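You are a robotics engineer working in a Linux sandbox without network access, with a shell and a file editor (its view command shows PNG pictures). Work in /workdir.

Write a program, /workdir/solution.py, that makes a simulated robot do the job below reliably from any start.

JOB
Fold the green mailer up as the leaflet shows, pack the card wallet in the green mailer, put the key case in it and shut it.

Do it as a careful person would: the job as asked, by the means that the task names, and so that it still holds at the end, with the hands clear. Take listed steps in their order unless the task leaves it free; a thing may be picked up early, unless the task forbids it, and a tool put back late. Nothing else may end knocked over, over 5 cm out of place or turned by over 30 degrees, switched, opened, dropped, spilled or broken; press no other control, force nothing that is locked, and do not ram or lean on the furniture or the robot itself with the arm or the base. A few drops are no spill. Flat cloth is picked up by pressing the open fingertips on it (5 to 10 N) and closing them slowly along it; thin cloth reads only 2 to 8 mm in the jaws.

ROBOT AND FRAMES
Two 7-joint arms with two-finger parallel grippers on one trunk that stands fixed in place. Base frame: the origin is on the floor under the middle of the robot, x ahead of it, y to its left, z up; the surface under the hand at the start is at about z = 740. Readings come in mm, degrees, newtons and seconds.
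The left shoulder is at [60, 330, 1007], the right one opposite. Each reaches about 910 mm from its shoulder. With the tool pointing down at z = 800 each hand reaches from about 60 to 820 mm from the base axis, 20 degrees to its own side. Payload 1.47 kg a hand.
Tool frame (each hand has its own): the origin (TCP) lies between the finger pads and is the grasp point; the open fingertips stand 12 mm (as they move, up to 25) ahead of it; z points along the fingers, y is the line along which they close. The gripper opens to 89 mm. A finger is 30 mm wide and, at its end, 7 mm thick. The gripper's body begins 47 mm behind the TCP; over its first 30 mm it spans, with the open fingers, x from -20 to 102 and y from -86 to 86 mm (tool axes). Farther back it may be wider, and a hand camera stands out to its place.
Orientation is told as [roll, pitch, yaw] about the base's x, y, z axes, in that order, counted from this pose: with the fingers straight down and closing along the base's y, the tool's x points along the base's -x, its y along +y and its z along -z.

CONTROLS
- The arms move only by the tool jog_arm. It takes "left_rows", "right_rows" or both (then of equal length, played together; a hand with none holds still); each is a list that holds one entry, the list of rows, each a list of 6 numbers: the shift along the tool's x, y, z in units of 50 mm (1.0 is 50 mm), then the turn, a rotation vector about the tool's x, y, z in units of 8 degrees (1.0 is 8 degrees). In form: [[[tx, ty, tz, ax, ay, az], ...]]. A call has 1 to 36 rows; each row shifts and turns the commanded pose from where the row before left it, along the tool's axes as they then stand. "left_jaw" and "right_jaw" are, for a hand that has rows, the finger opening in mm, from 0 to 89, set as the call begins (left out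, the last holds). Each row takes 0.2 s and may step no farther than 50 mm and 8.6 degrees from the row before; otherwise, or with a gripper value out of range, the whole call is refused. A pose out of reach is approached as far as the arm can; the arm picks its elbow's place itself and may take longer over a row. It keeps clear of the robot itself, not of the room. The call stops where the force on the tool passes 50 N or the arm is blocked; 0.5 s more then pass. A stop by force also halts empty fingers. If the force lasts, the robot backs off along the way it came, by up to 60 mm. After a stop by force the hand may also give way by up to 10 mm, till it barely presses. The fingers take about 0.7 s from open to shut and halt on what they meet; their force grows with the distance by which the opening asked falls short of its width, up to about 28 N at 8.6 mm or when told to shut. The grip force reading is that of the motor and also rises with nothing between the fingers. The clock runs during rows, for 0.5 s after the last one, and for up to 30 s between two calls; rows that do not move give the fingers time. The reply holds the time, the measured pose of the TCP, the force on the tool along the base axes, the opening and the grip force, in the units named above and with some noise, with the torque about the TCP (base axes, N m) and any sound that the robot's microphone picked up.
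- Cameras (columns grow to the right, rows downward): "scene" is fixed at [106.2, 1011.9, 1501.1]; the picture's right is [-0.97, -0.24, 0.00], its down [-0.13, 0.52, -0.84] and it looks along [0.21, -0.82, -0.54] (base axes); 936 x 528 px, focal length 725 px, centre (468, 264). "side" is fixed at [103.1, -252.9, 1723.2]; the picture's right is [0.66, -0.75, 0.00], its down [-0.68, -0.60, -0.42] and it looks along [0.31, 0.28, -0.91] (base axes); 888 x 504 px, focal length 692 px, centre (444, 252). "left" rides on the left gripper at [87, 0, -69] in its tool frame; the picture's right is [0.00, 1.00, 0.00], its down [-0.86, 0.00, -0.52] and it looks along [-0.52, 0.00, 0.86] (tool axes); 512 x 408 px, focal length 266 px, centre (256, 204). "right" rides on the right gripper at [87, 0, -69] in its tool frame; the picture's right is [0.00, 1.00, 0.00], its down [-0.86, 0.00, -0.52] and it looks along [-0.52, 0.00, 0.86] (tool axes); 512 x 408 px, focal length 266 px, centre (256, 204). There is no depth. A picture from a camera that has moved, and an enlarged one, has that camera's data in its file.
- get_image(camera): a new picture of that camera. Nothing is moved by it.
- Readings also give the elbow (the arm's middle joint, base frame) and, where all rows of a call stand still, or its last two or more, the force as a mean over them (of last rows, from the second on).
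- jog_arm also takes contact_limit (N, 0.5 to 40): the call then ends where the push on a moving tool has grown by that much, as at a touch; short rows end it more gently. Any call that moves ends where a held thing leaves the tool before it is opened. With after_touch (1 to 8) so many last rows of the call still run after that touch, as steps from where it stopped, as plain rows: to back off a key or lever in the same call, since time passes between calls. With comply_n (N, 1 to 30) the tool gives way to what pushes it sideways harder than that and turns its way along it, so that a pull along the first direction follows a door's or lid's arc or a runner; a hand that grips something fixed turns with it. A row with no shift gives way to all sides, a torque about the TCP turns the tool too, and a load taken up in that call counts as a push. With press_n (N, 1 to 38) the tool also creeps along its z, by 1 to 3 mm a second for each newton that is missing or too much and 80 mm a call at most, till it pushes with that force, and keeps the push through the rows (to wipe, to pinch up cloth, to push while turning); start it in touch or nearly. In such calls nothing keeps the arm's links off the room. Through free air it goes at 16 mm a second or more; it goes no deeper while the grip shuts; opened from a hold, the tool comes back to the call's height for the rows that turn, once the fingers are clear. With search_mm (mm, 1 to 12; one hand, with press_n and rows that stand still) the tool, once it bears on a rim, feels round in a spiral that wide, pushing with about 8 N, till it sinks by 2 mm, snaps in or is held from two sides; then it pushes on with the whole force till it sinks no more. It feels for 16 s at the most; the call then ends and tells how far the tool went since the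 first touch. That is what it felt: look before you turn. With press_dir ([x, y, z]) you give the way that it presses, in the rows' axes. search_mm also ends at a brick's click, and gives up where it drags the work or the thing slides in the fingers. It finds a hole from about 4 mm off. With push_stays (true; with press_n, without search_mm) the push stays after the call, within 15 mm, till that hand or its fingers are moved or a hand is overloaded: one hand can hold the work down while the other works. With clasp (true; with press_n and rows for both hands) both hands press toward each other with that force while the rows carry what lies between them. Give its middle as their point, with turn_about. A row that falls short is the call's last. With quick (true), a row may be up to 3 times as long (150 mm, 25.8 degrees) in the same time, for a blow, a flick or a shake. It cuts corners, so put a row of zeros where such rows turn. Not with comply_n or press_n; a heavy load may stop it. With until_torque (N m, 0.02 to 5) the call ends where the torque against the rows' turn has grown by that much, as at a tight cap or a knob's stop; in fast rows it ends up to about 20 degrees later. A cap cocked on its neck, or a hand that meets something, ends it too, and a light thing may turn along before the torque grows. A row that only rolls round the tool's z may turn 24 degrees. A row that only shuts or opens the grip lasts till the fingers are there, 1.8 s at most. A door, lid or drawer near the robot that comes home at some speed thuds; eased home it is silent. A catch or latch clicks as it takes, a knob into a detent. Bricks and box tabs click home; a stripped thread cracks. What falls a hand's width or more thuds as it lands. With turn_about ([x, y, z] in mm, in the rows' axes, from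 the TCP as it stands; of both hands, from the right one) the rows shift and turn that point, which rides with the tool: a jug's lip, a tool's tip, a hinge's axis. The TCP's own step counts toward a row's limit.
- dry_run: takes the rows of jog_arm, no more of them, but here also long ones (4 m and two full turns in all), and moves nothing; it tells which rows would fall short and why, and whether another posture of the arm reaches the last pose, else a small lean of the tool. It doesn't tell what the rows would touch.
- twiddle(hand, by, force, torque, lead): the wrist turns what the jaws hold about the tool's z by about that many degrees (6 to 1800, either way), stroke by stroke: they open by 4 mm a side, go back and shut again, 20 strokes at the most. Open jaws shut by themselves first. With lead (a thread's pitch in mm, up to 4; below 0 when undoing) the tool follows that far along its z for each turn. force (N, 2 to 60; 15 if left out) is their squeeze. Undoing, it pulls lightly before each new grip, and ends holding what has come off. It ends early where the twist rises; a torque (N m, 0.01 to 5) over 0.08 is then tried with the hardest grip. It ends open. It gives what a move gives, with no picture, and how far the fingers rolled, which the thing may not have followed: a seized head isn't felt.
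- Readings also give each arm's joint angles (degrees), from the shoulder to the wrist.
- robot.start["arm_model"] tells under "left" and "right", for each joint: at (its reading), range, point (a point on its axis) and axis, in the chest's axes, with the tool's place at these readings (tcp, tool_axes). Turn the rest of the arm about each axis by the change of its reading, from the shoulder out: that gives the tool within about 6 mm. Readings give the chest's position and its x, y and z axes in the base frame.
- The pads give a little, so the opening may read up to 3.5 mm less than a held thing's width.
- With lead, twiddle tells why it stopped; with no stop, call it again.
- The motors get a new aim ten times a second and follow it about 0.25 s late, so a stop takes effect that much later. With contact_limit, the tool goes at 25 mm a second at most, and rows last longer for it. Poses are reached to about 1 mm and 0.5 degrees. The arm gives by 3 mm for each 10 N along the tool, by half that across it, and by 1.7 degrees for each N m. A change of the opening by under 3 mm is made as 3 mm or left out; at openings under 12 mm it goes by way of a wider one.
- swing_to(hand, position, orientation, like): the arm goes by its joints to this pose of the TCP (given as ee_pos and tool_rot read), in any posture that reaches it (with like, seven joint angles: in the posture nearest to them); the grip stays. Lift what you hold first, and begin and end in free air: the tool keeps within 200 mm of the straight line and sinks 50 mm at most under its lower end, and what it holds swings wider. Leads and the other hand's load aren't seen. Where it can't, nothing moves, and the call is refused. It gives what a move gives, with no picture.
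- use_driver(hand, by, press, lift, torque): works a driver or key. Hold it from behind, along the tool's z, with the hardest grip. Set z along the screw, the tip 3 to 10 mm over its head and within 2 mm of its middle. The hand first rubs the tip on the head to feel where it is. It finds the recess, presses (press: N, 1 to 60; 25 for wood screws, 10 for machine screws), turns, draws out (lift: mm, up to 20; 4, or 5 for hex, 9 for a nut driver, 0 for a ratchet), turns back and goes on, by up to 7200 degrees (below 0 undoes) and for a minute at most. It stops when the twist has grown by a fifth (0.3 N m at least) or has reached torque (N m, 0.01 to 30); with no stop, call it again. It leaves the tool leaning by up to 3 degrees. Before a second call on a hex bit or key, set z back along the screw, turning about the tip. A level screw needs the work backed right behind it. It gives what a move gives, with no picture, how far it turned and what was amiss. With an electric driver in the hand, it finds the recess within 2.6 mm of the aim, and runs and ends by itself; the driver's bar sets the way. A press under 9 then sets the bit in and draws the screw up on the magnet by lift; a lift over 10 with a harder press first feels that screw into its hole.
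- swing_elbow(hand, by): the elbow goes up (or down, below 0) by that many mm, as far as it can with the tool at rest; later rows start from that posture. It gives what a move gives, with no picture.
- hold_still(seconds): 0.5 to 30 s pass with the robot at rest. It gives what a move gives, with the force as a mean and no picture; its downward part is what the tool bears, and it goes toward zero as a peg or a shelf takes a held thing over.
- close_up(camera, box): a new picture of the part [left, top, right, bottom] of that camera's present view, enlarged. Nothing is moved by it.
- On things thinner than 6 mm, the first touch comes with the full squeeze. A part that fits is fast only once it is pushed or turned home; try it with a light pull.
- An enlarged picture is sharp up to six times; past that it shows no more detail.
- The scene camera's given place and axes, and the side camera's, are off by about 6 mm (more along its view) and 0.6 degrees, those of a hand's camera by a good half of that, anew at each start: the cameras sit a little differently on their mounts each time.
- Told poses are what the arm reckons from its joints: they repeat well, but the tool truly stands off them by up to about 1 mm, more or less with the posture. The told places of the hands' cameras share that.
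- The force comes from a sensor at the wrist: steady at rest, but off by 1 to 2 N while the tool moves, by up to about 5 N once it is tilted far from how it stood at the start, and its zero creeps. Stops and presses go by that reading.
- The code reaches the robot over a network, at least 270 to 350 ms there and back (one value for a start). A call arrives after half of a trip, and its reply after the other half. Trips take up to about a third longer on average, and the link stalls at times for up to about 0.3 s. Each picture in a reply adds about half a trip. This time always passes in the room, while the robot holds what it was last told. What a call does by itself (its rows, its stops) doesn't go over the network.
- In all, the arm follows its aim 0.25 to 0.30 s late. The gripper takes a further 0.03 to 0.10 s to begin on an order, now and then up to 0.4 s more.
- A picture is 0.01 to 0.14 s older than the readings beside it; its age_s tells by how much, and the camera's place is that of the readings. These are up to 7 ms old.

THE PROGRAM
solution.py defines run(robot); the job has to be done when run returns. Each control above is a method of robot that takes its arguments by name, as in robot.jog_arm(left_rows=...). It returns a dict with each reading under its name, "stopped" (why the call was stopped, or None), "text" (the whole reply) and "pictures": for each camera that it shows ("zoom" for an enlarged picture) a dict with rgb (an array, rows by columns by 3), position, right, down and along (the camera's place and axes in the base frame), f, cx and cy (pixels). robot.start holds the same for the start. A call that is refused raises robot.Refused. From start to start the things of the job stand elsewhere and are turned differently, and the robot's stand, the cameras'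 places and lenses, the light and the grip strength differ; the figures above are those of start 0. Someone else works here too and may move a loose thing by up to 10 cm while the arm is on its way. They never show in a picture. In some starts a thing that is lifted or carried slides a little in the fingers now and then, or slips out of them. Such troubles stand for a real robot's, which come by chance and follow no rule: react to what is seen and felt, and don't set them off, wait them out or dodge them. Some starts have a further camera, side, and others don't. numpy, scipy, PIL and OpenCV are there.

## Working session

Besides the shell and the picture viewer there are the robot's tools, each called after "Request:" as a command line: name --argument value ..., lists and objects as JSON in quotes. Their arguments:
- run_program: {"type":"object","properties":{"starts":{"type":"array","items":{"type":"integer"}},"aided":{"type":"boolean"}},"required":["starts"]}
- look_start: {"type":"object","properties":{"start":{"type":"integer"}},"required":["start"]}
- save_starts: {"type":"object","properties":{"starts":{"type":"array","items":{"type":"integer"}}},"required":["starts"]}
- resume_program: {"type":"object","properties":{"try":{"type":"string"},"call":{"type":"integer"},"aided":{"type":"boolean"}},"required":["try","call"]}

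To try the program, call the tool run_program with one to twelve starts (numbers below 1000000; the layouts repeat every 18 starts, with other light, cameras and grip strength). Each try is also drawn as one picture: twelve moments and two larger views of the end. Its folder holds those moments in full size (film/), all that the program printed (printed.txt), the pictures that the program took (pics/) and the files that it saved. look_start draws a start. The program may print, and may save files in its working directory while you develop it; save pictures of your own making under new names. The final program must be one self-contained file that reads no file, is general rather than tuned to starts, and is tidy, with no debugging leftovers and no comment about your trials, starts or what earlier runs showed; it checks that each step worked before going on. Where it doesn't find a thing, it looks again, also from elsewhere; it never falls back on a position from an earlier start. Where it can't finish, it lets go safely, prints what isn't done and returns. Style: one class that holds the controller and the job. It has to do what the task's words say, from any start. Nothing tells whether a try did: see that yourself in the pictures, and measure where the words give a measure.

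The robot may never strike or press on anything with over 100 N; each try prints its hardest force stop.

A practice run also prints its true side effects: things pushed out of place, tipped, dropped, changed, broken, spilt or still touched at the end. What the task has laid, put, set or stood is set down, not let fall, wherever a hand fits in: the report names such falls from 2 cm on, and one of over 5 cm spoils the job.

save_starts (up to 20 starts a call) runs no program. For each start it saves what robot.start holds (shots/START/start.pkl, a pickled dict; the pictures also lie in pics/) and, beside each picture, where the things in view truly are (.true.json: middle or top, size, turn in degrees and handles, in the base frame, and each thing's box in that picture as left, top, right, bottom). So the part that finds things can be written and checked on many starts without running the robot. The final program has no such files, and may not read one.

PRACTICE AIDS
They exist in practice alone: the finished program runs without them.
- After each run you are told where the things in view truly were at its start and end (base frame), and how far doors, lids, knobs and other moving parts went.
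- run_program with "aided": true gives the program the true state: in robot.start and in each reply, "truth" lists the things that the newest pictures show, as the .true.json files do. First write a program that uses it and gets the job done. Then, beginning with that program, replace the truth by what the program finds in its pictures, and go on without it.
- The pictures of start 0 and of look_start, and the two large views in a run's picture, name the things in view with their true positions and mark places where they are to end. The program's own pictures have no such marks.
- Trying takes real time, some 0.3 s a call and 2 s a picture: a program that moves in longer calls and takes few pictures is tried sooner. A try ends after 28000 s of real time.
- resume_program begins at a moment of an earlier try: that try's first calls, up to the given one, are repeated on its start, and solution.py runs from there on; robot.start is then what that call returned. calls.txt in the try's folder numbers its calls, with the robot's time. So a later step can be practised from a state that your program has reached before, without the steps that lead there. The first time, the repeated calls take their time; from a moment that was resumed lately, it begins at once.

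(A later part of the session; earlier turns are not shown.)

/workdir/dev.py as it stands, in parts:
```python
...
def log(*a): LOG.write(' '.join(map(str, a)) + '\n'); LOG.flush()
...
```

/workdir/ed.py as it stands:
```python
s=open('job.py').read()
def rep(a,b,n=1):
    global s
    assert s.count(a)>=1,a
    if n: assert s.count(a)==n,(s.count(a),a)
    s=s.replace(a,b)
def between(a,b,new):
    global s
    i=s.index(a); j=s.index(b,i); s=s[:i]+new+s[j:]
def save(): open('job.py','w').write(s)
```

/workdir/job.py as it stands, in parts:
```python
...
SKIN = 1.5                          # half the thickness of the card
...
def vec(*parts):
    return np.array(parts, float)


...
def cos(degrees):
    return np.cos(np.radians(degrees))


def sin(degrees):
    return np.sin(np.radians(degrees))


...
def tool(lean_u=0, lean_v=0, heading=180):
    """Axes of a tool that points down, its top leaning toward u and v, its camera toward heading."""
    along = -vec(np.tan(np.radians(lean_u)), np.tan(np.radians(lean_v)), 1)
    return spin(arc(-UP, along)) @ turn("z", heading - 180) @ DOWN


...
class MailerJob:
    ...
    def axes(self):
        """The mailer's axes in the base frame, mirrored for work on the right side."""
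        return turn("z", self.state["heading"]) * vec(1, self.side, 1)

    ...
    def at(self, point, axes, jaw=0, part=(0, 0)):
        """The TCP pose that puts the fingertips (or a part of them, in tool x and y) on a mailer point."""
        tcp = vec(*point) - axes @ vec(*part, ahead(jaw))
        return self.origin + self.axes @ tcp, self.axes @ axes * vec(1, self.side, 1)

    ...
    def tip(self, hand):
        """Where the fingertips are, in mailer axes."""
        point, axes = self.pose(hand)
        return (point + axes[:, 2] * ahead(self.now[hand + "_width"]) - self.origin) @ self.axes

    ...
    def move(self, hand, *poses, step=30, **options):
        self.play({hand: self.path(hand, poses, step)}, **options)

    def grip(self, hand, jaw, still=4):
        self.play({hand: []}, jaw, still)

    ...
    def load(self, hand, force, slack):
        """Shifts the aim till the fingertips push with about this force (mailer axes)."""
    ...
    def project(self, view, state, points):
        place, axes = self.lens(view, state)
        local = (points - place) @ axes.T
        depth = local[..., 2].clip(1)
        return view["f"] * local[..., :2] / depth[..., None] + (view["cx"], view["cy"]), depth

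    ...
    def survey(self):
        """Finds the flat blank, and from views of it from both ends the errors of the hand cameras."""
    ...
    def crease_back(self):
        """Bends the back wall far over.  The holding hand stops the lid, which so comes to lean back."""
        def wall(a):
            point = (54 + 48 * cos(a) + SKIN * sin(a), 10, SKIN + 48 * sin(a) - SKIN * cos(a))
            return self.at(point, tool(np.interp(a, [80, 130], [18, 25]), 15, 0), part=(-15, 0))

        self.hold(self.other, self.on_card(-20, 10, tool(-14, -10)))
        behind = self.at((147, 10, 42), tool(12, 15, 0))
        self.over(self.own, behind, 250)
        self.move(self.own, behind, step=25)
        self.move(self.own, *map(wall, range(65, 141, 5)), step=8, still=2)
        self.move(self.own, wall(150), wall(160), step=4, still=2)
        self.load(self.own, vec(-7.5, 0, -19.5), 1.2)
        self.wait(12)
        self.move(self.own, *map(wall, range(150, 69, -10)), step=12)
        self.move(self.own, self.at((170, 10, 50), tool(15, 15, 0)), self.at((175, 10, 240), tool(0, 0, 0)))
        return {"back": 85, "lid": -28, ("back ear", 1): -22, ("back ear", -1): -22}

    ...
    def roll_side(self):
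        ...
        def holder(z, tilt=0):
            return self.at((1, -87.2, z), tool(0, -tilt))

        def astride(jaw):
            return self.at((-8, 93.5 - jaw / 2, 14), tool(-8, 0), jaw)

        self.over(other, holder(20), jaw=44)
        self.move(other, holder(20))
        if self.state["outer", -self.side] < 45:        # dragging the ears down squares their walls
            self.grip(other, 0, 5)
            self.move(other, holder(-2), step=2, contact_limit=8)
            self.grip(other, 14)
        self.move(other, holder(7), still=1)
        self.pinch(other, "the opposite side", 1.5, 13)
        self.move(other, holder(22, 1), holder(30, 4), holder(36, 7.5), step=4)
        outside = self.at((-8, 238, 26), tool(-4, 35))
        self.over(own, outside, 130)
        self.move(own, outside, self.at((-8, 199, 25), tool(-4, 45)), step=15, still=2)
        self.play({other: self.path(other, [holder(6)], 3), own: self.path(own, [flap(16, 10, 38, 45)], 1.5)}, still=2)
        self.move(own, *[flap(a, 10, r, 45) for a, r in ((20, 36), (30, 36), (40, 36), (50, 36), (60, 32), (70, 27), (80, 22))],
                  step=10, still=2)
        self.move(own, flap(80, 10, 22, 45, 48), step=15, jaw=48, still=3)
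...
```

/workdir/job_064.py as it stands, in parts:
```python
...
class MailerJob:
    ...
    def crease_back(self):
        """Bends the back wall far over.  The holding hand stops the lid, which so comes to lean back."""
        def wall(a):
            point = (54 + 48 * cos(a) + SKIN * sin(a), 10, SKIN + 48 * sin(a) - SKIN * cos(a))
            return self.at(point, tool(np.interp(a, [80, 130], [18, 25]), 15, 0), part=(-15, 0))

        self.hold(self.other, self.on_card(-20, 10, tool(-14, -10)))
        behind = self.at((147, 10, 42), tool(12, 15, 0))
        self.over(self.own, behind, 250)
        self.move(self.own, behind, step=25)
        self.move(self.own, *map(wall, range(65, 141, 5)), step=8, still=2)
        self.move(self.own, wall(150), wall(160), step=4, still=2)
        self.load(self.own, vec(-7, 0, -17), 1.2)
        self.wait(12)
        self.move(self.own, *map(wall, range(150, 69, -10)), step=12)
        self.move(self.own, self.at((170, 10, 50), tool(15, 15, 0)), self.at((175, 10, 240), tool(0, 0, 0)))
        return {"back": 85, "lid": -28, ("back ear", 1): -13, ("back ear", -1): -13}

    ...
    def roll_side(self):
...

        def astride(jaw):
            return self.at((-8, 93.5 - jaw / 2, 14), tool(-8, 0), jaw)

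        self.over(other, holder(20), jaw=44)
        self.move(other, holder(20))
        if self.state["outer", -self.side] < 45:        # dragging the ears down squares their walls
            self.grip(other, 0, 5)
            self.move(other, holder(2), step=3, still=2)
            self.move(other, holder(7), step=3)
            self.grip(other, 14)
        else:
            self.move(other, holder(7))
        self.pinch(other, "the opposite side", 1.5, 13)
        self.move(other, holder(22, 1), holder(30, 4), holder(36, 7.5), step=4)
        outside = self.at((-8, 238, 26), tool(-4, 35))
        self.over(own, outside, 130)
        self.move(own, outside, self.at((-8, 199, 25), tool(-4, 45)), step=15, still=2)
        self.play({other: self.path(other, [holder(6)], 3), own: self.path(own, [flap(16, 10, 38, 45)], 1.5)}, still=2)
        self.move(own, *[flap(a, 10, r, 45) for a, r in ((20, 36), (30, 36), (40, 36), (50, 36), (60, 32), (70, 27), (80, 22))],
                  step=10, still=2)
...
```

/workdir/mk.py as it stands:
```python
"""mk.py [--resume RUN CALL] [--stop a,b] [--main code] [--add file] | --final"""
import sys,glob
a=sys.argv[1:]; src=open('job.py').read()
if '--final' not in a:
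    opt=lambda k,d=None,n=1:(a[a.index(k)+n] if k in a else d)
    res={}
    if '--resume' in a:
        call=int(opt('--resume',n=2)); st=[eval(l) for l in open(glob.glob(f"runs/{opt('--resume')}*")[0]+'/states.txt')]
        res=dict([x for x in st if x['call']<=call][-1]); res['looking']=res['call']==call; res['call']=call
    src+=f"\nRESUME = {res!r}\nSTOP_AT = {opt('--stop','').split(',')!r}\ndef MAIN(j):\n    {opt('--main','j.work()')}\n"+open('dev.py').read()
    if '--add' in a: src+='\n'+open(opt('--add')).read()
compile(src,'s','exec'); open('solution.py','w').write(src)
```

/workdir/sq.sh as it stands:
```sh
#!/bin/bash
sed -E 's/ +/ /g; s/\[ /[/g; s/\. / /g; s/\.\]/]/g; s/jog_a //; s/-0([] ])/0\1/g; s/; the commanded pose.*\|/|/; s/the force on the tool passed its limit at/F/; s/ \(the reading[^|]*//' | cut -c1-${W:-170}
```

```bash
cd /workdir && python3 t27.py 065; awk '/^##/{s=($2=="roll_side"); n+=s} s&&n<=1' runs/065_start50/log.txt | grep -vE "MOVED [ltp]|close t0|get_i t0|posture|swing|hold_" | W=200 ./sq.sh; n=$(grep -n "PRINT while" runs/065_start62/log.txt | head -1 | cut -d: -f1); sed -n "$((n-14)),$((n+8))p" runs/065_start62/log.txt | grep -v "MOVED [ltp]" | W=220 ./sq.sh
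```

```text
065/50 crease max150 minL-62 f7,1,17 -> B85 L-29; pre F79 B78 L-36 drag F79 B78 0. rest F79 B78 top64 w52
065/56 crease max153 minL-66 f7,0,18 -> B87 L-31; pre F79 B77 L-39 drag F79 B77 0. rest F79 B77 top67 w52
065/62 crease max152 minL-67 f6,-0,19 -> B87 L-32; pre F81 B78 L-39 drag F81 B78 1. rest F81 B78 top67 w52
065/71 crease max151 minL-64 f7,-1,18 -> B86 L-30; pre F80 B78 L-37 drag F80 B78 1. rest F80 B78 top65 w51
## roll_side ([-1],)
210 t672 l[0.5 -87.5 175.7]F[0 0 0]w44 |
211 t674 l[0.2 -86.6 20.6]F[0 0 0]w44 |
212 t677 l[-0.1 -87.1 18.7]F[0 0 0]w3 | lbe91
213 t678 l[0.2 -86.7 18.5]F[-1 0 0]w3 STOP stopped in row 4 (left hand): the force on the tool changed by as much as was asked; the c |
214 t680 l[0.1 -86.8 18.3]F[0 0 0]w14 | lbe89
215 t682 l[0.1 -87.8 6.8]F[-1 0 0]w14 |
216 t684 l[0.1 -87.8 7.2]F[-1 0 0]w3 |
 MOVED mailer [0 1 40]
217 t687 l[0.6 -88.2 36.2]F[0 0 -1]w3 |
218 t689 r[-8.2 238 110.1]F[0 1 1]w0 |
219 t692 r[-8.3 199 25.3]F[0 0 0]w0 |
 MOVED mailer [0 0 -39]
220 t695 l[0.9 -87.8 7 ]F[0 -1 2]w3 r[-7.8 192.2 31.1]F[0 1 0]w0 | ri7 rt8 ro17
221 t699 r[-7.9 107 83.4]F[0 2 1]w0 | ri5 rt6 ro78
222 t701 r[-7.7 123.7 67.1]F[1 1 1]w47 |
223 t707 r[-6.3 71.3 33.3]F[2 0 5]w52 | rbe94 ri61 rt64 ro90 rfe94
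224 t710 r[-6 70.6 17 ]F[2 4 8]w56 | ri76 rt61
225 t712 r[-7.5 74.3 17.1]F[1 1 5]w51 | rbe89 ri93 rt58 rfe89
226 t713 r[-7.6 77.6 17 ]F[2 -3 3]w49 | lfe88 lbe87 ri102 rt54
227 t715 r[-7.9 81 17.1]F[2 -5 2]w48 | lfe85 lbe85 ri106 box[-1 6]-1
228 t717 r[-8.1 83.5 17.3]F[1 -6 3]w47 | lfe83 lbe83 ri108 box[0 8]-1
229 t724 r[-7.6 84.4 17.2]F[1 -4 4]w46 | lfe81 lbe80 ri111 box[0 8]-1
230 t731 r[-7.4 84.4 17.3]F[1 -1 1]w45 | ri115 box[0 7]-1
231 t732 r[-17.4 88.3 82.6]F[1 0 1]w25 STOP stopped in row 3 (right hand): the held thing left the tool| lfe90 lbe89 F78 B78 rbe87 ri68 rt34 ro51 rfe88
232 t733 r[-17.9 86.9 83.6]F[0 1 0]w24 |
233 t735 l[0.9 -88 6 ]F[-1 0 0]w24 |
234 t739 l[3.6 -159.1 275.1]F[0 0 0]w24 r[-21.3 160.4 275.4]F[0 1 0]w24 |
== look @239: [428.4 -14.1 1.5] err[0.4 -1.1 0.5] F84/78 B83/78 L-42/-35 lfe90 lbe87/89 lw-10/-3 rfe88 rbe85/87 rw-7/-1 ro51 rt45/34 ri45/68 share0.53
152 swing t457 r[11.2 -141.1 313.1]F[1 0 0]w0 |
153 hold_ t458 |
154 close t0 |
155 close t0 |
== look @155: [445.4 -1.4 -2 ] err[0.4 -0.4 0 ] F80 B82 L-35 lfe88 lbe-28 rfe-12 rbe-28 share0.88
## fold_ear ([1], [1])
156 swing t469 r[-4.1 -156.2 276.5]F[0 0 0]w0 |
157 swing t474 l[123.9 158.2 280.8]F[0 0 0]w0 |
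158 t475 r[-8.1 -33.8 176.5]F[0 1 0]w0 |
159 t477 r[-8.8 -34.1 13.3]F[0 0 0]w0 |
160 t479 r[-8.3 -34.1 5.7]F[0 0 2]w0 |
161 t482 r[-8.4 -34.1 5.3]F[-4 -2 33]w0 |
162 t484 l[123.1 158 111.1]F[0 0 0]w0 |
163 t486 l[109.6 128 41.8]F[0 0 -1]w0 STOP stopped in row 5 (right hand): F 50 N| B88 L-40
PRINT while trying to fold the ears in: stopped in row 5 (right hand): F 50 N
164 t489 l[116.6 171.6 282.3]F[0 0 0]w0 r[-10.6 -157.2 274.7]F[0 0 0]w0 | B86
165 swing t493 l[1.2 140.6 312.9]F[0 0 0]w0 |
166 swing t500 r[10.9 -141 313.5]F[1 1 0]w0 |
167 hold_ t501 |
168 close t0 |
169 close t0 |
== look @169: [445.9 -2.1 -2.3] err[0.9 -0.1 -0.3] F80 B86 L-40 lfe88 lbe-27 rfe-12 rbe-28 share0.89
## fold_ear ([1], [1])
```

```bash
cd /workdir && n=$(grep -n "PRINT while" runs/065_start62/log.txt | head -1 | cut -d: -f1); sed -n "$((n+8)),$((n+28))p" runs/065_start62/log.txt | grep -vE "MOVED [ltp]|swing|close|hold_" | W=160 ./sq.sh; grep -E "^\((157|158|159|16[0-4]|17[0-9]), " runs/065_start62/joints.txt | cut -c1-90; for r in 065_start50 065_start56 065_start71 064_start54 064_start66 064_start62; do echo "-- $r"; awk '/^##/{s=($2=="fold_ear" && $4=="[1])"); k=0} s{k++; if(k==9||k==10) print}' runs/$r/log.txt | W=120 ./sq.sh; done
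```

```text
## fold_ear ([1], [1])
172 t518 r[-7.8 -35.3 175.3]F[0 0 0]w0 |
173 t520 r[-8.4 -36.6 13.1]F[0 1 0]w0 |
174 t521 r[-7.5 -35.8 5.6]F[-1 0 3]w0 |
175 t524 r[-7.5 -35.8 5.1]F[-4 -2 33]w0 |
176 t526 l[122.9 158.1 110.7]F[0 0 0]w0 |
177 t528 l[102.2 115.4 13.4]F[2 2 2]w0 | B112 L-63 lw-48
178 t536 l[21 57.7 12.8]F[-1 1 0]w0 | B81 lbe151 lw-16
180 t549 l[45.1 155.3 58.4]F[0 0 0]w0 | B78 lbe90
181 t552 l[46.3 155.5 281.1]F[0 0 0]w0 r[-4.6 -158.9 257.7]F[0 1 0]w0 | L-35
== look @186: [444.6 -3.7 -2.5] err[0.6 0.3 -0.5] F80 B79 L-36 lfe88 lbe89 lw-17 rfe-12 rbe-28 share0.88
## fold_ear ([-1], [-1])
 posture right 6 [90.9 -35.5 -42.9 125.1 158.6 -61.2 60.6]
(157, 'left', [-59.9, 49.7, 89.7, 96.6, -13.6, 71.0, -152.4], [-59.9, 49.5, 89.7, 96.6, -1
(158, 'right', [22.9, -3.8, 12.6, 128.4, 9.1, 46.3, 143.8], [23.5, -3.8, 12.0, 128.5, 8.7,
(159, 'right', [24.2, 16.1, 12.4, 136.4, 7.5, 18.7, 142.9], [24.0, 16.0, 12.4, 136.4, 6.4,
(160, 'right', [24.5, 17.4, 12.1, 136.3, 7.3, 17.4, 143.0], [24.7, 17.4, 11.7, 136.3, 6.6,
(161, 'right', [25.0, 17.3, 11.7, 137.0, 7.2, 16.0, 143.1], [24.9, 18.5, 11.6, 137.1, 6.7,
(162, 'left', [-57.2, 59.2, 75.9, 109.3, -22.7, 52.8, -158.1], [-57.1, 58.6, 75.7, 109.4, 
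(163, 'left', [-52.3, 63.0, 68.9, 113.4, -27.0, 42.9, -157.2], [-49.4, 64.1, 65.4, 114.8, 
(164, 'left', [-63.0, 50.3, 91.5, 98.1, -13.9, 71.9, -153.4], [-63.1, 50.1, 91.3, 98.3, -1
(164, 'right', [17.2, -21.5, 2.7, 128.9, 10.0, 64.5, 130.1], [17.6, -21.1, 2.6, 128.3, 9.7
(170, 'right', [19.3, -19.3, 0.6, 126.7, 9.0, 65.4, 130.8], [18.1, -19.4, 1.8, 126.6, 9.2,
(171, 'left', [-59.3, 49.9, 89.4, 96.0, -13.6, 71.2, -152.8], [-59.3, 49.7, 89.4, 96.0, -1
(172, 'right', [24.0, -3.7, 11.6, 128.4, 8.0, 46.4, 145.1], [24.8, -3.9, 10.7, 128.6, 8.5,
(173, 'right', [25.1, 15.9, 11.3, 136.4, 6.3, 19.0, 144.5], [25.0, 15.9, 11.5, 136.4, 7.0,
(174, 'right', [25.4, 17.3, 11.0, 136.3, 6.0, 17.7, 144.6], [24.9, 17.4, 11.6, 136.4, 6.6,
(175, 'right', [25.9, 17.2, 10.6, 137.0, 5.9, 16.1, 144.7], [24.9, 18.5, 11.5, 137.1, 6.7,
(176, 'left', [-56.6, 59.0, 75.7, 108.8, -22.7, 53.0, -158.1], [-56.6, 58.8, 75.6, 108.8, 
(177, 'left', [-49.4, 64.6, 65.5, 114.2, -29.0, 38.7, -156.5], [-49.0, 64.3, 65.3, 114.3, 
(178, 'left', [-48.5, 53.2, 60.8, 138.8, -37.5, 6.7, -145.9], [-47.9, 52.6, 60.6, 139.0, -
-- 065_start50
164 t492 l[98.8 117.2 12.8]F[1 3 0]w0 | lw-5 B93 L-35
165 t500 l[22 56.8 12.9]F[-1 1 0]w0 | lbe150 lw-2 B79
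198 t624 r[96.9 116.6 13.1]F[-1 2 0]w0 | rw-8 B74
199 t632 r[19.6 56.9 13.1]F[0 1 0]w0 | rw-2 B78 rbe147
-- 065_start56
166 t487 l[103 114.2 12.8]F[0 2 0]w0 | L-36 B95 lw-4
167 t495 l[21.9 57.1 12.7]F[0 0 0]w0 | B81 lbe149
200 t617 r[101.4 114.7 11.8]F[0 2 0]w0 | rw-12 B77
201 t625 r[22 58.4 11.4]F[0 1 -1]w0 | rw-5 rbe147
-- 065_start71
200 t591 l[99 116 12.5]F[0 3 1]w0 | lw0 B87 box[3 -2]0
201 t599 l[21.2 56.3 11.3]F[0 0 1]w0 | lbe147 B80 box[3 -2]0
234 t721 r[100.4 115 12.7]F[-3 1 3]w0 | B75 rw-10
235 t729 r[22.8 57.1 12.3]F[-3 0 2]w0 | B78 rw-2 rbe150
-- 064_start54
163 t512 l[101.2 116.4 13.5]F[2 5 3]w0 | lw-5 B90 L-38
164 t520 l[21.5 55.2 12.8]F[0 0 0]w0 | lbe150 lw1 B81
197 t645 r[101.4 116.1 13.7]F[2 4 2]w0 | B76 rw-12
198 t654 r[20.8 56.1 13.4]F[0 0 0]w0 | rbe151 B80 rw-1
-- 064_start66
162 t493 l[101.2 113.2 12.5]F[1 1 0]w0 | lw-16 B98 L-36
163 t502 l[22.7 56.1 12.7]F[0 0 0]w0 | lbe151 lw-11 B79
196 t626 r[102.4 115.7 12.7]F[2 4 2]w0 | rw-14
197 t634 r[22.4 55.2 12.1]F[0 0 1]w0 | rw-2 B78 rbe152
-- 064_start62
162 t494 l[94.5 118.8 12.8]F[0 0 0]w0 | B68 lw-2
163 t502 l[22.2 56.3 13.5]F[-1 0 0]w0 | B77 lbe152
196 t629 r[92.6 119.4 12.6]F[1 0 0]w0 | rw-2 B69
197 t637 r[19.9 57.3 12.7]F[1 0 0]w0 | rbe148 B77
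```

```bash
cd /workdir && cat > /tmp/e.py <<'EOF'
exec(open('ed.py').read())
rep("self.load(self.own, vec(-7.5, 0, -19.5), 1.2)","self.load(self.own, vec(-7, 0, -17), 1.2)")
rep('''("back ear", 1): -22, ("back ear", -1): -22}''','''("back ear", 1): -15, ("back ear", -1): -15}''')
rep('''            self.move(other, holder(-2), step=2, contact_limit=8)
            self.grip(other, 14)
        self.move(other, holder(7), still=1)
''','''            self.move(other, holder(2), step=3, still=2)
            self.move(other, holder(min(self.tip(other)[2], 20)), step=3)
            self.grip(other, 14)
        self.move(other, holder(7))
''')
save()
EOF
python3 /tmp/e.py
for r in 064_start54 064_start66 064_start69 064_start56 057_start19 057_start20 057_start36 061_start37 061_start39 061_start40 064_start60; do echo -n "$r: "; awk '/^##/{s=($2=="fold_ear" && $4=="[1])"); k=0} s&&/jog_a/{k++; if(k==6) print}' runs/$r/log.txt | W=120 ./sq.sh | tr '\n' ' '; grep -m1 -A40 "crease_back" runs/$r/log.txt | grep -m1 "== look" | grep -oE "lbe[-0-9/]+"; done
```

```text
064_start54: 163 t512 l[101.2 116.4 13.5]F[2 5 3]w0 | lw-5 B90 L-38 197 t645 r[101.4 116.1 13.7]F[2 4 2]w0 | B76 rw-12 lbe-24
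064_start66: 162 t493 l[101.2 113.2 12.5]F[1 1 0]w0 | lw-16 B98 L-36 196 t626 r[102.4 115.7 12.7]F[2 4 2]w0 | rw-14 lbe-27/-24
064_start69: 165 t493 l[98.4 115.9 13 ]F[1 0 0]w0 | lw-13 L-34 B95 199 t621 r[98.2 116.5 13 ]F[0 1 1]w0 | B74 rw-8 lbe-22/-21
064_start56: 166 t490 l[100.9 115.1 12.6]F[1 0 0]w0 | L-36 B96 lw-8 200 t623 r[99.8 115.9 13 ]F[1 4 1]w0 | rw-11 B75 lbe-26/-23
057_start19: 164 t505 l[101.4 112.7 13.1]F[-1 1 3]w0 | B78 lw-22 198 t636 r[99.7 115 12.5]F[0 0 0]w0 | rw-10 rbe-21 B74 lbe-27/-24
057_start20: 165 t482 l[99.2 115.4 12.4]F[0 0 0]w0 | B74 lw-14 199 t606 r[98.9 116.5 12.5]F[-1 -1 1]w0 | rw-9 B74 lbe-24/-21
057_start36: 162 t489 l[99.4 115.3 13.6]F[0 1 0]w0 | lw-16 B75 196 t619 r[98.8 114 12.8]F[0 1 1]w0 | B73 rbe-18 rw-9 lbe-25
061_start37: 164 t475 l[100.3 113.7 12.1]F[-1 0 0]w0 | lbe-21 B76 lw-15 198 t600 r[100.6 114.7 14 ]F[1 0 0]w0 | rw-23 lbe-27/-25
061_start39: 164 t500 l[96.8 118.3 12.9]F[-1 1 1]w0 | lw-6 lbe-15 B72 box[3 1]-0 198 t626 r[97.8 117 13.4]F[0 0 0]w0 | rbe-15 B70 lbe-20
061_start40: 166 t471 l[100.9 113.3 11.6]F[1 1 0]w0 | B78 lw-24 200 t598 r[100.8 115.7 12.4]F[-1 1 1]w0 | rbe-22 rw-13 B75 lbe-28/-26
064_start60: 164 t496 l[95.2 118.2 12.1]F[0 1 0]w0 | lw-7 L-34 B93 198 t631 r[96.8 117.1 12.6]F[0 0 1]w0 | B72 rw-5 lbe-18
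```

```bash
cd /workdir && python3 mk.py
```

```text
(no output)
```

Request:
run_program --starts '[62,50,56]' --aided true

```text
start 62: the program ran to its end; ended at 1314 s after 447 calls; force stops 0; side effects: none; picture: runs/066_start62/film.png
truly, at the start (base frame, mm): green mailer middle [338.0, -3.0, 741.0], turned -102.0 degrees; card wallet middle [589.0, 237.0, 748.0], turned 137.0 degrees; green mailer inside top [342.0, -4.0, 743.0], turned -102.0 degrees; key case middle [339.0, -270.0, 748.0], turned -30.0 degrees; wedge middle [330.0, 668.0, 775.0], turned -90.0 degrees; stitching pony base middle [485.0, 655.0, 761.0], turned -90.0 degrees; needle case middle [330.0, 718.0, 778.0], turned -90.0 degrees; reel pin middle [330.0, 766.0, 785.0], turned -90.0 degrees; leather washer middle [378.0, 585.0, 757.0], turned -90.0 degrees; pin rack middle [330.0, 740.0, 752.0], turned -90.0 degrees; green mailer right back ear middle [395.0, -129.0, 741.0], turned to 0.0 degrees (shut 90.0, open 0.0); green mailer right lid wing middle [478.0, -136.0, 741.0], turned to 0.0 degrees (shut 90.0, open 0.0); beeswax block middle [380.0, 513.0, 752.0], turned -102.0 degrees; green mailer right inner wall middle [299.0, -183.0, 741.0], turned to 0.0 degrees (shut 90.0, open 0.0); green mailer right wall top middle [306.0, -152.0, 741.0], turned to 0.0 degrees (shut 90.0, open 0.0); green mailer right outer wall middle [313.0, -121.0, 741.0], turned to -0.0 degrees (shut 90.0, open 0.0)
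truly, at the end (base frame, mm): green mailer middle [448.0, -3.0, 741.0], turned -95.0 degrees; card wallet middle [448.0, -3.0, 751.0], turned 175.0 degrees; green mailer inside top [452.0, -4.0, 743.0], turned -95.0 degrees; key case middle [448.0, -5.0, 767.0], turned -5.0 degrees; green mailer left wall top middle [455.0, 84.0, 800.0], turned to 87.3 degrees (shut 90.0, open 0.0); green mailer right wall top middle [441.0, -91.0, 799.0], turned to 91.2 degrees (shut 90.0, open 0.0); green mailer left lid wing middle [455.0, 76.0, 776.0], turned to 91.1 degrees (shut 90.0, open 0.0); green mailer right lid wing middle [442.0, -82.0, 776.0], turned to 90.5 degrees (shut 90.0, open 0.0); green mailer left outer wall middle [456.0, 87.0, 771.0], turned to 89.5 degrees (shut 90.0, open 0.0); green mailer right outer wall middle [441.0, -94.0, 771.0], turned to 89.5 degrees (shut 90.0, open 0.0); green mailer left inner wall middle [455.0, 80.0, 771.0], turned to 92.0 degrees (shut 90.0, open 0.0); green mailer right inner wall middle [441.0, -87.0, 771.0], turned to 88.1 degrees (shut 90.0, open 0.0); green mailer right back ear middle [470.0, -93.0, 769.0], turned to 89.5 degrees (shut 90.0, open 0.0); green mailer left front ear middle [425.0, 87.0, 769.0], turned to 89.5 degrees (shut 90.0, open 0.0); green mailer left back ear middle [485.0, 82.0, 769.0], turned to 89.5 degrees (shut 90.0, open 0.0); green mailer lid middle [448.0, -3.0, 797.0], turned to 91.2 degrees (shut 90.0, open 0.0)
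truly, parts that move: green mailer right back ear turns from 90 (shut) to 0 (open) degrees: 0 at the start, -40.3 to 149.3 on the way, 89.5 at the end; green mailer right lid wing turns from 90 (shut) to 0 (open) degrees: 0 at the start, -3.1 to 152.2 on the way, 90.5 at the end; green mailer right inner wall turns from 90 (shut) to 0 (open) degrees: 0 at the start, 0 to 109.5 on the way, 88.1 at the end; green mailer right wall top turns from 90 (shut) to 0 (open) degrees: 0 at the start, 0 to 99.5 on the way, 91.2 at the end; green mailer right outer wall turns from 90 (shut) to 0 (open) degrees: -0 at the start, -0 to 90.5 on the way, 89.5 at the end; green mailer back wall turns from 90 (shut) to 0 (open) degrees: -0 at the start, -0 to 149.8 on the way, 91.3 at the end; green mailer left back ear turns from 90 (shut) to 0 (open) degrees: 0 at the start, -40.3 to 150.5 on the way, 89.5 at the end; green mailer lid turns from 90 (shut) to 0 (open) degrees: -0 at the start, -63.2 to 91.2 on the way, 91.2 at the end
while trying to lay the card wallet in its place: stopped in row 9 (left hand): the held thing left the tool; the commanded pose is now the measured one
done: the mailer is folded, packed and shut

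start 50: the program ran to its end; ended at 1425 s after 497 calls; force stops 0; side effects: none; picture: runs/066_start50/film.png
truly, at the start (base frame, mm): green mailer middle [418.0, -25.0, 741.0], turned -103.0 degrees; card wallet middle [575.0, 175.0, 748.0], turned 4.0 degrees; green mailer inside top [422.0, -26.0, 743.0], turned -103.0 degrees; key case middle [648.0, -266.0, 748.0], turned -94.0 degrees; green mailer left inner wall middle [459.0, 154.0, 741.0], turned to 0.0 degrees (shut 90.0, open 0.0); green mailer left wall top middle [452.0, 123.0, 741.0], turned to 0.0 degrees (shut 90.0, open 0.0); green mailer left outer wall middle [445.0, 92.0, 741.0], turned to -0.0 degrees (shut 90.0, open 0.0); green mailer left front ear middle [363.0, 101.0, 741.0], turned to -0.0 degrees (shut 90.0, open 0.0); green mailer left back ear middle [522.0, 65.0, 741.0], turned to 0.0 degrees (shut 90.0, open 0.0); pin knob middle [430.0, 328.0, 749.0], turned 90.0 degrees; leather jaw cover middle [515.0, 325.0, 751.0], turned -102.0 degrees; green mailer front wall middle [337.0, -7.0, 741.0], turned to 0.0 degrees (shut 90.0, open 0.0); green mailer right lid wing middle [556.0, -160.0, 741.0], turned to 0.0 degrees (shut 90.0, open 0.0); green mailer left lid wing middle [601.0, 36.0, 741.0], turned to 0.0 degrees (shut 90.0, open 0.0); green mailer back wall middle [499.0, -44.0, 741.0], turned to -0.0 degrees (shut 90.0, open 0.0); thread reel middle [610.0, 315.0, 764.0], turned -90.0 degrees
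truly, at the end (base frame, mm): green mailer middle [449.0, -19.0, 741.0], turned -85.0 degrees; card wallet middle [451.0, -17.0, 751.0], turned 5.0 degrees; green mailer inside top [453.0, -19.0, 743.0], turned -85.0 degrees; key case middle [450.0, -20.0, 767.0], turned 5.0 degrees; green mailer left wall top middle [442.0, 68.0, 800.0], turned to 89.9 degrees (shut 90.0, open 0.0); green mailer right wall top middle [456.0, -107.0, 800.0], turned to 86.3 degrees (shut 90.0, open 0.0); green mailer left lid wing middle [443.0, 60.0, 776.0], turned to 89.1 degrees (shut 90.0, open 0.0); green mailer right lid wing middle [456.0, -98.0, 776.0], turned to 91.4 degrees (shut 90.0, open 0.0); green mailer left outer wall middle [442.0, 71.0, 771.0], turned to 89.5 degrees (shut 90.0, open 0.0); green mailer right outer wall middle [457.0, -110.0, 771.0], turned to 89.5 degrees (shut 90.0, open 0.0); green mailer left inner wall middle [442.0, 64.0, 771.0], turned to 89.3 degrees (shut 90.0, open 0.0); green mailer right inner wall middle [456.0, -103.0, 771.0], turned to 92.9 degrees (shut 90.0, open 0.0); green mailer left back ear middle [472.0, 70.0, 769.0], turned to 89.5 degrees (shut 90.0, open 0.0); green mailer right front ear middle [426.0, -109.0, 769.0], turned to 89.5 degrees (shut 90.0, open 0.0); green mailer right back ear middle [486.0, -104.0, 769.0], turned to 89.5 degrees (shut 90.0, open 0.0); green mailer left front ear middle [412.0, 66.0, 769.0], turned to 89.5 degrees (shut 90.0, open 0.0)
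truly, parts that move: green mailer left inner wall turns from 90 (shut) to 0 (open) degrees: 0 at the start, 0 to 109 on the way, 89.3 at the end; green mailer left wall top turns from 90 (shut) to 0 (open) degrees: 0 at the start, -0.3 to 99.7 on the way, 89.9 at the end; green mailer left outer wall turns from 90 (shut) to 0 (open) degrees: -0 at the start, -0 to 90.4 on the way, 89.5 at the end; green mailer left front ear turns from 90 (shut) to 0 (open) degrees: -0 at the start, -26 to 154 on the way, 89.5 at the end; green mailer left back ear turns from 90 (shut) to 0 (open) degrees: 0 at the start, -28 to 148.7 on the way, 89.5 at the end; green mailer front wall turns from 90 (shut) to 0 (open) degrees: 0 at the start, 0 to 145.6 on the way, 89.2 at the end; green mailer right lid wing turns from 90 (shut) to 0 (open) degrees: 0 at the start, -27 to 153.6 on the way, 91.4 at the end; green mailer left lid wing turns from 90 (shut) to 0 (open) degrees: 0 at the start, -28 to 150.7 on the way, 89.1 at the end
done: the mailer is folded, packed and shut

start 56: the program ran to its end; ended at 1265 s after 437 calls; force stops 0; side effects: none; picture: runs/066_start56/film.png
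truly, at the start (base frame, mm): green mailer middle [367.0, 10.0, 741.0], turned -123.0 degrees; card wallet middle [290.0, 297.0, 748.0], turned -24.0 degrees; green mailer inside top [371.0, 8.0, 743.0], turned -123.0 degrees; key case middle [307.0, -258.0, 748.0], turned 104.0 degrees; green mailer right lid wing middle [452.0, -164.0, 741.0], turned to 0.0 degrees (shut 90.0, open 0.0); green mailer right back ear middle [376.0, -127.0, 741.0], turned to 0.0 degrees (shut 90.0, open 0.0); green mailer lid middle [506.0, -78.0, 741.0], turned to -0.0 degrees (shut 90.0, open 0.0); green mailer back wall middle [438.0, -35.0, 741.0], turned to -0.0 degrees (shut 90.0, open 0.0); green mailer tuck flap middle [571.0, -120.0, 741.0], turned to -0.0 degrees (shut 90.0, open 0.0); green mailer right outer wall middle [303.0, -91.0, 741.0], turned to -0.0 degrees (shut 90.0, open 0.0); green mailer right wall top middle [285.0, -118.0, 741.0], turned to 0.0 degrees (shut 90.0, open 0.0); green mailer right inner wall middle [268.0, -145.0, 741.0], turned to 0.0 degrees (shut 90.0, open 0.0); green mailer left wall top middle [450.0, 138.0, 741.0], turned to 0.0 degrees (shut 90.0, open 0.0); green mailer left inner wall middle [467.0, 165.0, 741.0], turned to 0.0 degrees (shut 90.0, open 0.0); green mailer left outer wall middle [432.0, 111.0, 741.0], turned to -0.0 degrees (shut 90.0, open 0.0); green mailer left lid wing middle [561.0, 6.0, 741.0], turned to 0.0 degrees (shut 90.0, open 0.0)
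truly, at the end (base frame, mm): green mailer middle [442.0, -4.0, 741.0], turned -88.0 degrees; card wallet middle [442.0, -6.0, 751.0], turned 2.0 degrees; green mailer inside top [446.0, -4.0, 743.0], turned -88.0 degrees; key case middle [444.0, -6.0, 767.0], turned 2.0 degrees; green mailer right wall top middle [445.0, -92.0, 800.0], turned to 86.7 degrees (shut 90.0, open 0.0); green mailer left wall top middle [440.0, 83.0, 799.0], turned to 91.1 degrees (shut 90.0, open 0.0); green mailer right lid wing middle [445.0, -84.0, 776.0], turned to 88.9 degrees (shut 90.0, open 0.0); green mailer left lid wing middle [441.0, 75.0, 776.0], turned to 90.2 degrees (shut 90.0, open 0.0); green mailer right outer wall middle [445.0, -95.0, 771.0], turned to 89.5 degrees (shut 90.0, open 0.0); green mailer left outer wall middle [440.0, 87.0, 771.0], turned to 89.5 degrees (shut 90.0, open 0.0); green mailer right inner wall middle [445.0, -88.0, 771.0], turned to 92.5 degrees (shut 90.0, open 0.0); green mailer left inner wall middle [440.0, 80.0, 771.0], turned to 88.2 degrees (shut 90.0, open 0.0); green mailer left back ear middle [469.0, 84.0, 769.0], turned to 89.5 degrees (shut 90.0, open 0.0); green mailer right front ear middle [414.0, -93.0, 769.0], turned to 89.5 degrees (shut 90.0, open 0.0); green mailer right back ear middle [474.0, -91.0, 769.0], turned to 89.5 degrees (shut 90.0, open 0.0); green mailer left front ear middle [409.0, 82.0, 769.0], turned to 89.5 degrees (shut 90.0, open 0.0)
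truly, parts that move: green mailer right lid wing turns from 90 (shut) to 0 (open) degrees: 0 at the start, -7.6 to 149.2 on the way, 88.9 at the end; green mailer right back ear turns from 90 (shut) to 0 (open) degrees: 0 at the start, -37.8 to 148.6 on the way, 89.5 at the end; green mailer lid turns from 90 (shut) to 0 (open) degrees: -0 at the start, -62.1 to 91.3 on the way, 91.3 at the end; green mailer back wall turns from 90 (shut) to 0 (open) degrees: -0 at the start, -0 to 149.2 on the way, 91.3 at the end; green mailer tuck flap turns from 90 (shut) to 0 (open) degrees: -0 at the start, -0 to 112.4 on the way, 88.3 at the end; green mailer right outer wall turns from 90 (shut) to 0 (open) degrees: -0 at the start, -0 to 90.5 on the way, 89.5 at the end; green mailer right wall top turns from 90 (shut) to 0 (open) degrees: 0 at the start, 0 to 95.5 on the way, 86.7 at the end; green mailer right inner wall turns from 90 (shut) to 0 (open) degrees: 0 at the start, 0 to 109.8 on the way, 92.5 at the end
done: the mailer is folded, packed and shut
```

```bash
cd /workdir && cp job.py job_066.py; n=$(grep -n "PRINT while" runs/066_start62/log.txt | head -1 | cut -d: -f1); sed -n "$((n-14)),$((n+36))p" runs/066_start62/log.txt | grep -vE "MOVED [ltp]|close t0|get_i|hold_|posture" | W=170 ./sq.sh; python3 rolls.py 066 | cut -c1-160; python3 t27.py 066; grep -c SWIVEL runs/066*/log.txt; grep -h "TXT left hand out\|TXT right hand out\|REFUSED" runs/066*/log.txt | W=200 ./sq.sh
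```

```text
293 swing t845 r[-23.8 -330.3 316.2]F[0 0 0]w0 |
## stroke ([1], [90, -90], (90, -90))
294 swing t849 l[136.5 247.1 275.3]F[0 0 0]w24 |
295 t851 l[135.9 247.3 82.2]F[0 0 0]w78 |
 spot card wallet left [590.2 238.7 748 ] y137 p0 err[1.2 1.7 0 ] -0
297 t856 l[134.3 248.1 12.6]F[0 0 0]w78 |
298 t858 l[134.3 247.7 7.5]F[0 0 2]w53 |
 MOVED card wallet [-135 -22 76] to [454 215 824] -4.0
299 t866 l[0.5 215.8 83.9]F[0 0 -1]w53 |
 MOVED card wallet [-9 -124 -15] to [445 91 809] -3.0
300 t869 l[-0.6 60 83.6]F[0 0 0]w44 STOP stopped in row 9 (left hand): the held thing left the tool|
 MOVED card wallet [8 18 -25] to [453 109 784] -2.0
301 t870 l[-0.4 60.1 88.2]F[0 0 0]w64 |
PRINT while trying to lay the card wallet in its place: stopped in row 9 (left hand): the held thing left the tool; the commanded pose is now the measured one
302 t873 l[-6.4 159.5 280.3]F[0 0 0]w64 |
303 swing t879 l[-1.4 142.5 317.3]F[0 0 0]w64 |
304 swing t881 r[14.2 -140.9 312.5]F[1 0 0]w0 |
== look @307: [442.2 -2 -3.2] err[2.2 0 -0.2] F90 B90 L-36 lfe91 lbe89 lw-1/-3 lo90 lt90/87 li90/92 rfe91/90 rbe87/90 ro89 rt90 ri90/88 share0.60
 spot/locate card wallet [444.9 58.5 740 ] [453.5 108.2 783 ] y-3 p-59 err[0.5 -0.8 -1 ] -1
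310 swing t888 r[-24.1 -330 315.2]F[0 0 0]w0 |
## stroke ([1], [-90, 90], (90, -90))
311 swing t891 l[2.2 156.5 280.6]F[0 0 0]w64 |
312 t893 l[4.1 99.1 127.9]F[0 0 0]w68 |
313 t897 l[4.8 99.2 59.8]F[-1 0 3]w68 |
314 t899 l[6.4 98.2 59.6]F[-1 0 8]w53 |
 MOVED card wallet [-2 80 57] to [452 189 840] 177.0
315 t908 l[-0.8 212.5 106.2]F[-1 0 -1]w53 |
 MOVED card wallet [-11 -195 -57] to [441 -6 783] 177.0
316 t912 l[-0.3 16.7 48.9]F[0 -1 -1]w53 |
 MOVED card wallet [0 0 -15] to [441 -6 768] 177.0
317 t914 l[-0.6 16.4 34.6]F[0 -1 0]w53 STOP stopped in row 9 (left hand): the force on the tool changed by as much as was asked; the c |
 MOVED card wallet [0 3 -17] to [441 -3 751] 177.0
318 t916 l[-0.5 17.7 37.5]F[0 0 0]w64 |
319 t918 l[0.3 18 118.5]F[0 0 0]w64 |
320 t922 l[-6.6 150.2 281.8]F[0 0 0]w64 |
321 swing t928 l[-1 141.9 316.8]F[0 0 0]w64 |
322 swing t930 r[14.6 -141 312.3]F[1 0 0]w0 |
== look @325: [442.5 -3.4 -3.1] err[1.5 -0.4 -0.1] F90 B90 L-36 lfe91 lbe89 lw-3 lo90 lt90/87 li90/92 rfe91/90 rbe87/90 ro89 rt90 ri90/88 share0.65
 spot/locate card wallet [443.7 24.2 740 ] [442.2 -2.8 750.4] y-3 p0 err[1.2 0.2 -0.6] -0
066/50 roll r o0: F87B84 e90,90 |92/38 w51 f-1,4 |92/53 w53 f2,7 |92/69 w46 f-0,4 |92/69 w46 f-3,2 |92/69 w46 f-7,4
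066/50 roll r o51: F87B84 e90,88 |74/60 w48 f1,1 |81/60 w48 f1,1 |86/64 w38 f1,1 |93/68 w27 f1,1 |70/110 w9 f1,5
066/50 clic r o88: f20.**
066/50 roll l o0: F87B88 e89,88 |100/28 w51 f1,5 |100/45 w54 f5,8 |100/59 w46 f1,5 |100/61 w45 f-3,3 |100/61 w43 f-8,7
066/50 roll l o52: F87B88 e89,88 |78/54 w48 f0,1 |86/54 w48 f1,0 |93/57 w37 f1,0 |98/61 w27 f0,0 |71/109 w10 f1,4
066/50 clic l o87: f17.**
066/56 roll r o0: F88B84 e90,88 |95/38 w49 f-0,3 |95/45 w48 f-1,0 |95/54 w39 f-1,0 |95/64 w28 f-1,-0 |70/110 w9 f-0,3
066/56 clic r o90: f21.**
066/56 roll l o0: F88B88 e91,88 |99/31 w48 f-1,2 |99/42 w48 f-2,1 |99/52 w36 f-3,-0 |99/62 w27 f-4,-0 |72/108 w9 f-3,2
066/56 clic l o90: f19.**
066/62 roll l o0: F88B85 e91,90 |97/36 w50 f-1,3 |97/45 w48 f-1,2 |97/52 w38 f-1,0 |97/64 w26 f-0,-0 |71/110 w9 f0,3
066/62 clic l o90: f19.**
066/62 roll r o0: F88B88 e90,90 |100/32 w50 f-1,3 |100/45 w48 f-1,2 |100/51 w38 f-2,0 |100/62 w27 f-2,-0 |71/110 w9 f-1,3
066/62 clic r o90: f19.**
066/50 crease max145 minL-56 f5,1,17 -> B84 L-27; pre F80 B77 L-31 drag F92 B90 10. rest F87 B84 top6 w47
066/56 crease max149 minL-62 f7,2,17 -> B85 L-29; pre F80 B77 L-36 drag F92 B90 10. rest F88 B84 top5 w48
066/62 crease max150 minL-63 f6,1,18 -> B85 L-30; pre F80 B78 L-37 drag F92 B90 11. rest F88 B85 top5 w48
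runs/066_start50/log.txt:0
runs/066_start56/log.txt:0
runs/066_start62/log.txt:0
```

```bash
cd /workdir && awk '/^##/{s=($2=="roll_side"); n+=s} s&&(n==3)' runs/066_start50/log.txt | grep -vE "MOVED [ltp]|close t0|get_i t0|posture|hold_" | sed -n '1,22p' | W=150 ./sq.sh; grep "^==" runs/066_start50/log.txt | cut -c1-14 | tr '\n' ' '; cat x3.py | head -30
```

```text
## roll_side ([1],)
286 swing t847 r[-1.7 -160.8 275.5]F[0 -1 0]w0 |
287 swing t852 l[-8 238.5 280.1]F[0 1 1]w24 |
288 t854 r[0.6 -86.8 177.4]F[0 0 1]w44 |
289 t856 r[-0.2 -86.3 20.8]F[0 -1 1]w44 |
290 t857 r[0.3 -86.4 8.1]F[0 -1 0]w44 |
291 t860 r[0.3 -86.4 6.9]F[0 -1 1]w9 |
 MOVED mailer [0 0 41]
292 t862 r[0.5 -85.9 36.4]F[1 -1 0]w9 |
293 t864 l[-8.2 237.4 109.3]F[0 1 0]w0 |
294 t868 l[-7.5 198.9 24.8]F[0 1 1]w0 |
 MOVED mailer [-1 -1 -40]
295 t871 l[-7.6 191.3 30.7]F[0 1 0]w0 r[0.3 -86.8 7.1]F[0 -1 3]w9 | li7 lt8 lo19
296 t875 l[-7.6 106.7 83.2]F[1 2 1]w0 | li4 lt5 lo81
297 t877 l[-7 123.4 66.4]F[0 2 0]w48 |
298 t883 l[-6.9 71.2 31.9]F[1 1 5]w51 | li28 lt100 lo90
299 t885 l[-6.3 70.8 17 ]F[0 5 8]w54 | li45
300 t887 l[-6.4 74.7 16.2]F[1 1 5]w46 | li59
301 t889 l[-7 77.9 16.6]F[1 -3 3]w45 | li61 box[-1 4]-1
302 t891 l[-7.5 80.1 18 ]F[1 -5 6]w44 | box[0 5]-1
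303 t892 l[-7.6 81.3 18.7]F[1 -9 6]w43 | box[0 6]-1
304 t894 l[-7.6 81.3 18.8]F[1 -8 7]w43 | box[0 6]-1
== survey @10: == look @27: [ == look @46: [ == look @66: [ == look @85: [ == look @102:  == look @123:  == look @138:  == look @155:  == look @172:  == look @189:  == look @206:  == look @239:  == look @271:  == look @282:  == look @314:  == look @342:  == look @353:  == look @373:  == look @394:  == look @412:  == look @431:  == look @450:  == look @471:  == look @497:  def xp(j):
    j.side=1; j.script={}; j.crease_back(); runs,j.script=j.script,None; h='right'
    pose=j.on_card(-20,10,tool(-14,-10))
    for n in range(3):
        c,q=j.posture(h,runs[h]); log('X plan',c,q); j.settle()
        j.swing(h,runs[h][0],q); j.over(h,pose)
        for z in (120,80,50,30,15,8,4):
            j.move(h,above(pose,z)); log('X',z,vec(*j.now[h+'_joint angles']))
        j.move(h,above(pose,200))
```

```bash
cd /workdir && cat > x4.py <<'EOF'
def xflap(j, outer, inner, radius, lean, jaw=0):
    top = np.interp(inner, [0, 25, 105, 180], [0, 13, 92, 90])
    point = vec(-8, 90.7, SKIN)
    for length, a in (58.1, 0), (6.7, top), (radius, inner), (SKIN, inner - 90):
        point += length * vec(0, cos(outer + a), sin(outer + a))
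    return j.at(point, tool(-8, lean), jaw, (0, -jaw / 2 - (5.3 if inner < 80 else 0)))
def xpic(j, tag):
    import cv2
    ims=[]
    for cam in ('left','right','scene'):
        p=j.robot.r.get_image(camera=cam)['pictures'][cam]; j.robot.n+=1
        v=dict(p,camera=cam); c=j.project(v,j.state,(j.origin+j.axes@vec(-5,65,40))[None])
        x,y=c[0][0]; h=75*p['f']/c[1][0]; H,W=p['rgb'].shape[:2]
        box=[int(max(0,x-h*1.25)),int(max(0,y-h)),int(min(W,x+h*1.25)),int(min(H,y+h))]
        z=j.robot.r.close_up(camera=cam,box=box)['pictures']['zoom']['rgb']; j.robot.n+=1
        ims.append(cv2.resize(z,(500,400)))
    cv2.imwrite(f'x_{tag}.png',np.hstack(ims)[...,::-1])
def xp(j):
    j.survey(); j.side=1; own='left'
    for k,keys in enumerate(((15, 22, 45), (35, 22, 45), (55, 23, 42), (75, 25, 36), (90, 27, 28), (105, 31, 18), (120, 38, 8), (130, 46, 2))):
        j.move(own, xflap(j,90,*keys,48), step=4, still=2); log('X',keys,j.now['left_width'],j.now['left_grip_force'])
        if k in (4,7): xpic(j,k)
    j.move(own, j.at((-8, 93.5 - 24, 14), tool(-8, 0), 48), step=6, still=2); log('X',j.now['left_width'],j.now['left_grip_force']); xpic(j,8)
    for jaw in 38,28:
        j.move(own, j.at((-8, 93.5 - jaw/2, 14), tool(-8, 0), jaw), jaw=jaw, still=3); log('X',j.now['left_width'],j.now['left_grip_force'])
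    xpic(j,9)
EOF
python3 mk.py --resume 066_start50 297 --add x4.py --main "xp(j)"
```

```text
(no output)
```

Request:
resume_program --try "066_start50" --call 297 --aided true

```text
start 50: the program ran to its end; ended at 913 s after 37 calls; force stops 0; side effects: mailer right side is still touched; mailer right inner is still touched; mailer left side is still touched; mailer left inner is still touched; picture: runs/067_start50/film.png
truly, at the start (base frame, mm): green mailer middle [418.0, -25.0, 741.0], turned -103.0 degrees; card wallet middle [575.0, 175.0, 748.0], turned 4.0 degrees; green mailer inside top [422.0, -26.0, 743.0], turned -103.0 degrees; key case middle [648.0, -266.0, 748.0], turned -94.0 degrees; green mailer left inner wall middle [459.0, 154.0, 741.0], turned to 0.0 degrees (shut 90.0, open 0.0); green mailer left wall top middle [452.0, 123.0, 741.0], turned to 0.0 degrees (shut 90.0, open 0.0); green mailer left outer wall middle [445.0, 92.0, 741.0], turned to -0.0 degrees (shut 90.0, open 0.0); green mailer left front ear middle [363.0, 101.0, 741.0], turned to -0.0 degrees (shut 90.0, open 0.0); green mailer left back ear middle [522.0, 65.0, 741.0], turned to 0.0 degrees (shut 90.0, open 0.0); pin knob middle [430.0, 328.0, 749.0], turned 90.0 degrees; leather jaw cover middle [515.0, 325.0, 751.0], turned -102.0 degrees; green mailer front wall middle [337.0, -7.0, 741.0], turned to 0.0 degrees (shut 90.0, open 0.0); green mailer right lid wing middle [556.0, -160.0, 741.0], turned to 0.0 degrees (shut 90.0, open 0.0); green mailer left lid wing middle [601.0, 36.0, 741.0], turned to 0.0 degrees (shut 90.0, open 0.0); green mailer back wall middle [499.0, -44.0, 741.0], turned to -0.0 degrees (shut 90.0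, open 0.0); thread reel middle [610.0, 315.0, 764.0], turned -90.0 degrees
truly, at the end (base frame, mm): green mailer middle [432.0, -17.0, 742.0], turned -88.0 degrees; card wallet middle [575.0, 175.0, 748.0], turned 4.0 degrees; green mailer inside top [435.0, -16.0, 743.0], turned -88.0 degrees; key case middle [648.0, -266.0, 748.0], turned -94.0 degrees; green mailer right inner wall middle [435.0, -101.0, 771.0], turned to 92.6 degrees (shut 90.0, open 0.0); green mailer right outer wall middle [435.0, -107.0, 771.0], turned to 90.0 degrees (shut 90.0, open 0.0); green mailer left inner wall middle [429.0, 57.0, 772.0], turned to 59.6 degrees (shut 90.0, open 0.0); green mailer left outer wall middle [428.0, 74.0, 771.0], turned to 90.0 degrees (shut 90.0, open 0.0); green mailer left front ear middle [397.0, 70.0, 770.0], turned to 89.6 degrees (shut 90.0, open 0.0); green mailer left wall top middle [428.0, 71.0, 799.0], turned to 98.9 degrees (shut 90.0, open 0.0); green mailer right wall top middle [435.0, -104.0, 800.0], turned to 87.9 degrees (shut 90.0, open 0.0); green mailer right back ear middle [466.0, -103.0, 770.0], turned to 89.5 degrees (shut 90.0, open 0.0); green mailer right front ear middle [404.0, -105.0, 770.0], turned to 89.5 degrees (shut 90.0, open 0.0); green mailer left back ear middle [459.0, 72.0, 770.0], turned to 89.6 degrees (shut 90.0, open 0.0); green mailer front wall middle [377.0, -19.0, 770.0], turned to 88.6 degrees (shut 90.0, open 0.0); green mailer back wall middle [486.0, -14.0, 771.0], turned to 88.0 degrees (shut 90.0, open 0.0)
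truly, parts that move: green mailer left inner wall turns from 90 (shut) to 0 (open) degrees: 0 at the start, 0 to 59.6 on the way, 59.6 at the end; green mailer left wall top turns from 90 (shut) to 0 (open) degrees: 0 at the start, -0.3 to 99.4 on the way, 98.9 at the end; green mailer left outer wall turns from 90 (shut) to 0 (open) degrees: -0 at the start, -0 to 90.5 on the way, 90 at the end; green mailer left front ear turns from 90 (shut) to 0 (open) degrees: -0 at the start, -26 to 154 on the way, 89.6 at the end; green mailer left back ear turns from 90 (shut) to 0 (open) degrees: 0 at the start, -28 to 148.7 on the way, 89.6 at the end; green mailer front wall turns from 90 (shut) to 0 (open) degrees: 0 at the start, 0 to 145.6 on the way, 88.6 at the end; green mailer right lid wing turns from 90 (shut) to 0 (open) degrees: 0 at the start, -27 to 13.8 on the way, -7.6 at the end; green mailer left lid wing turns from 90 (shut) to 0 (open) degrees: 0 at the start, -9.2 to 0 on the way, -6.3 at the end
```

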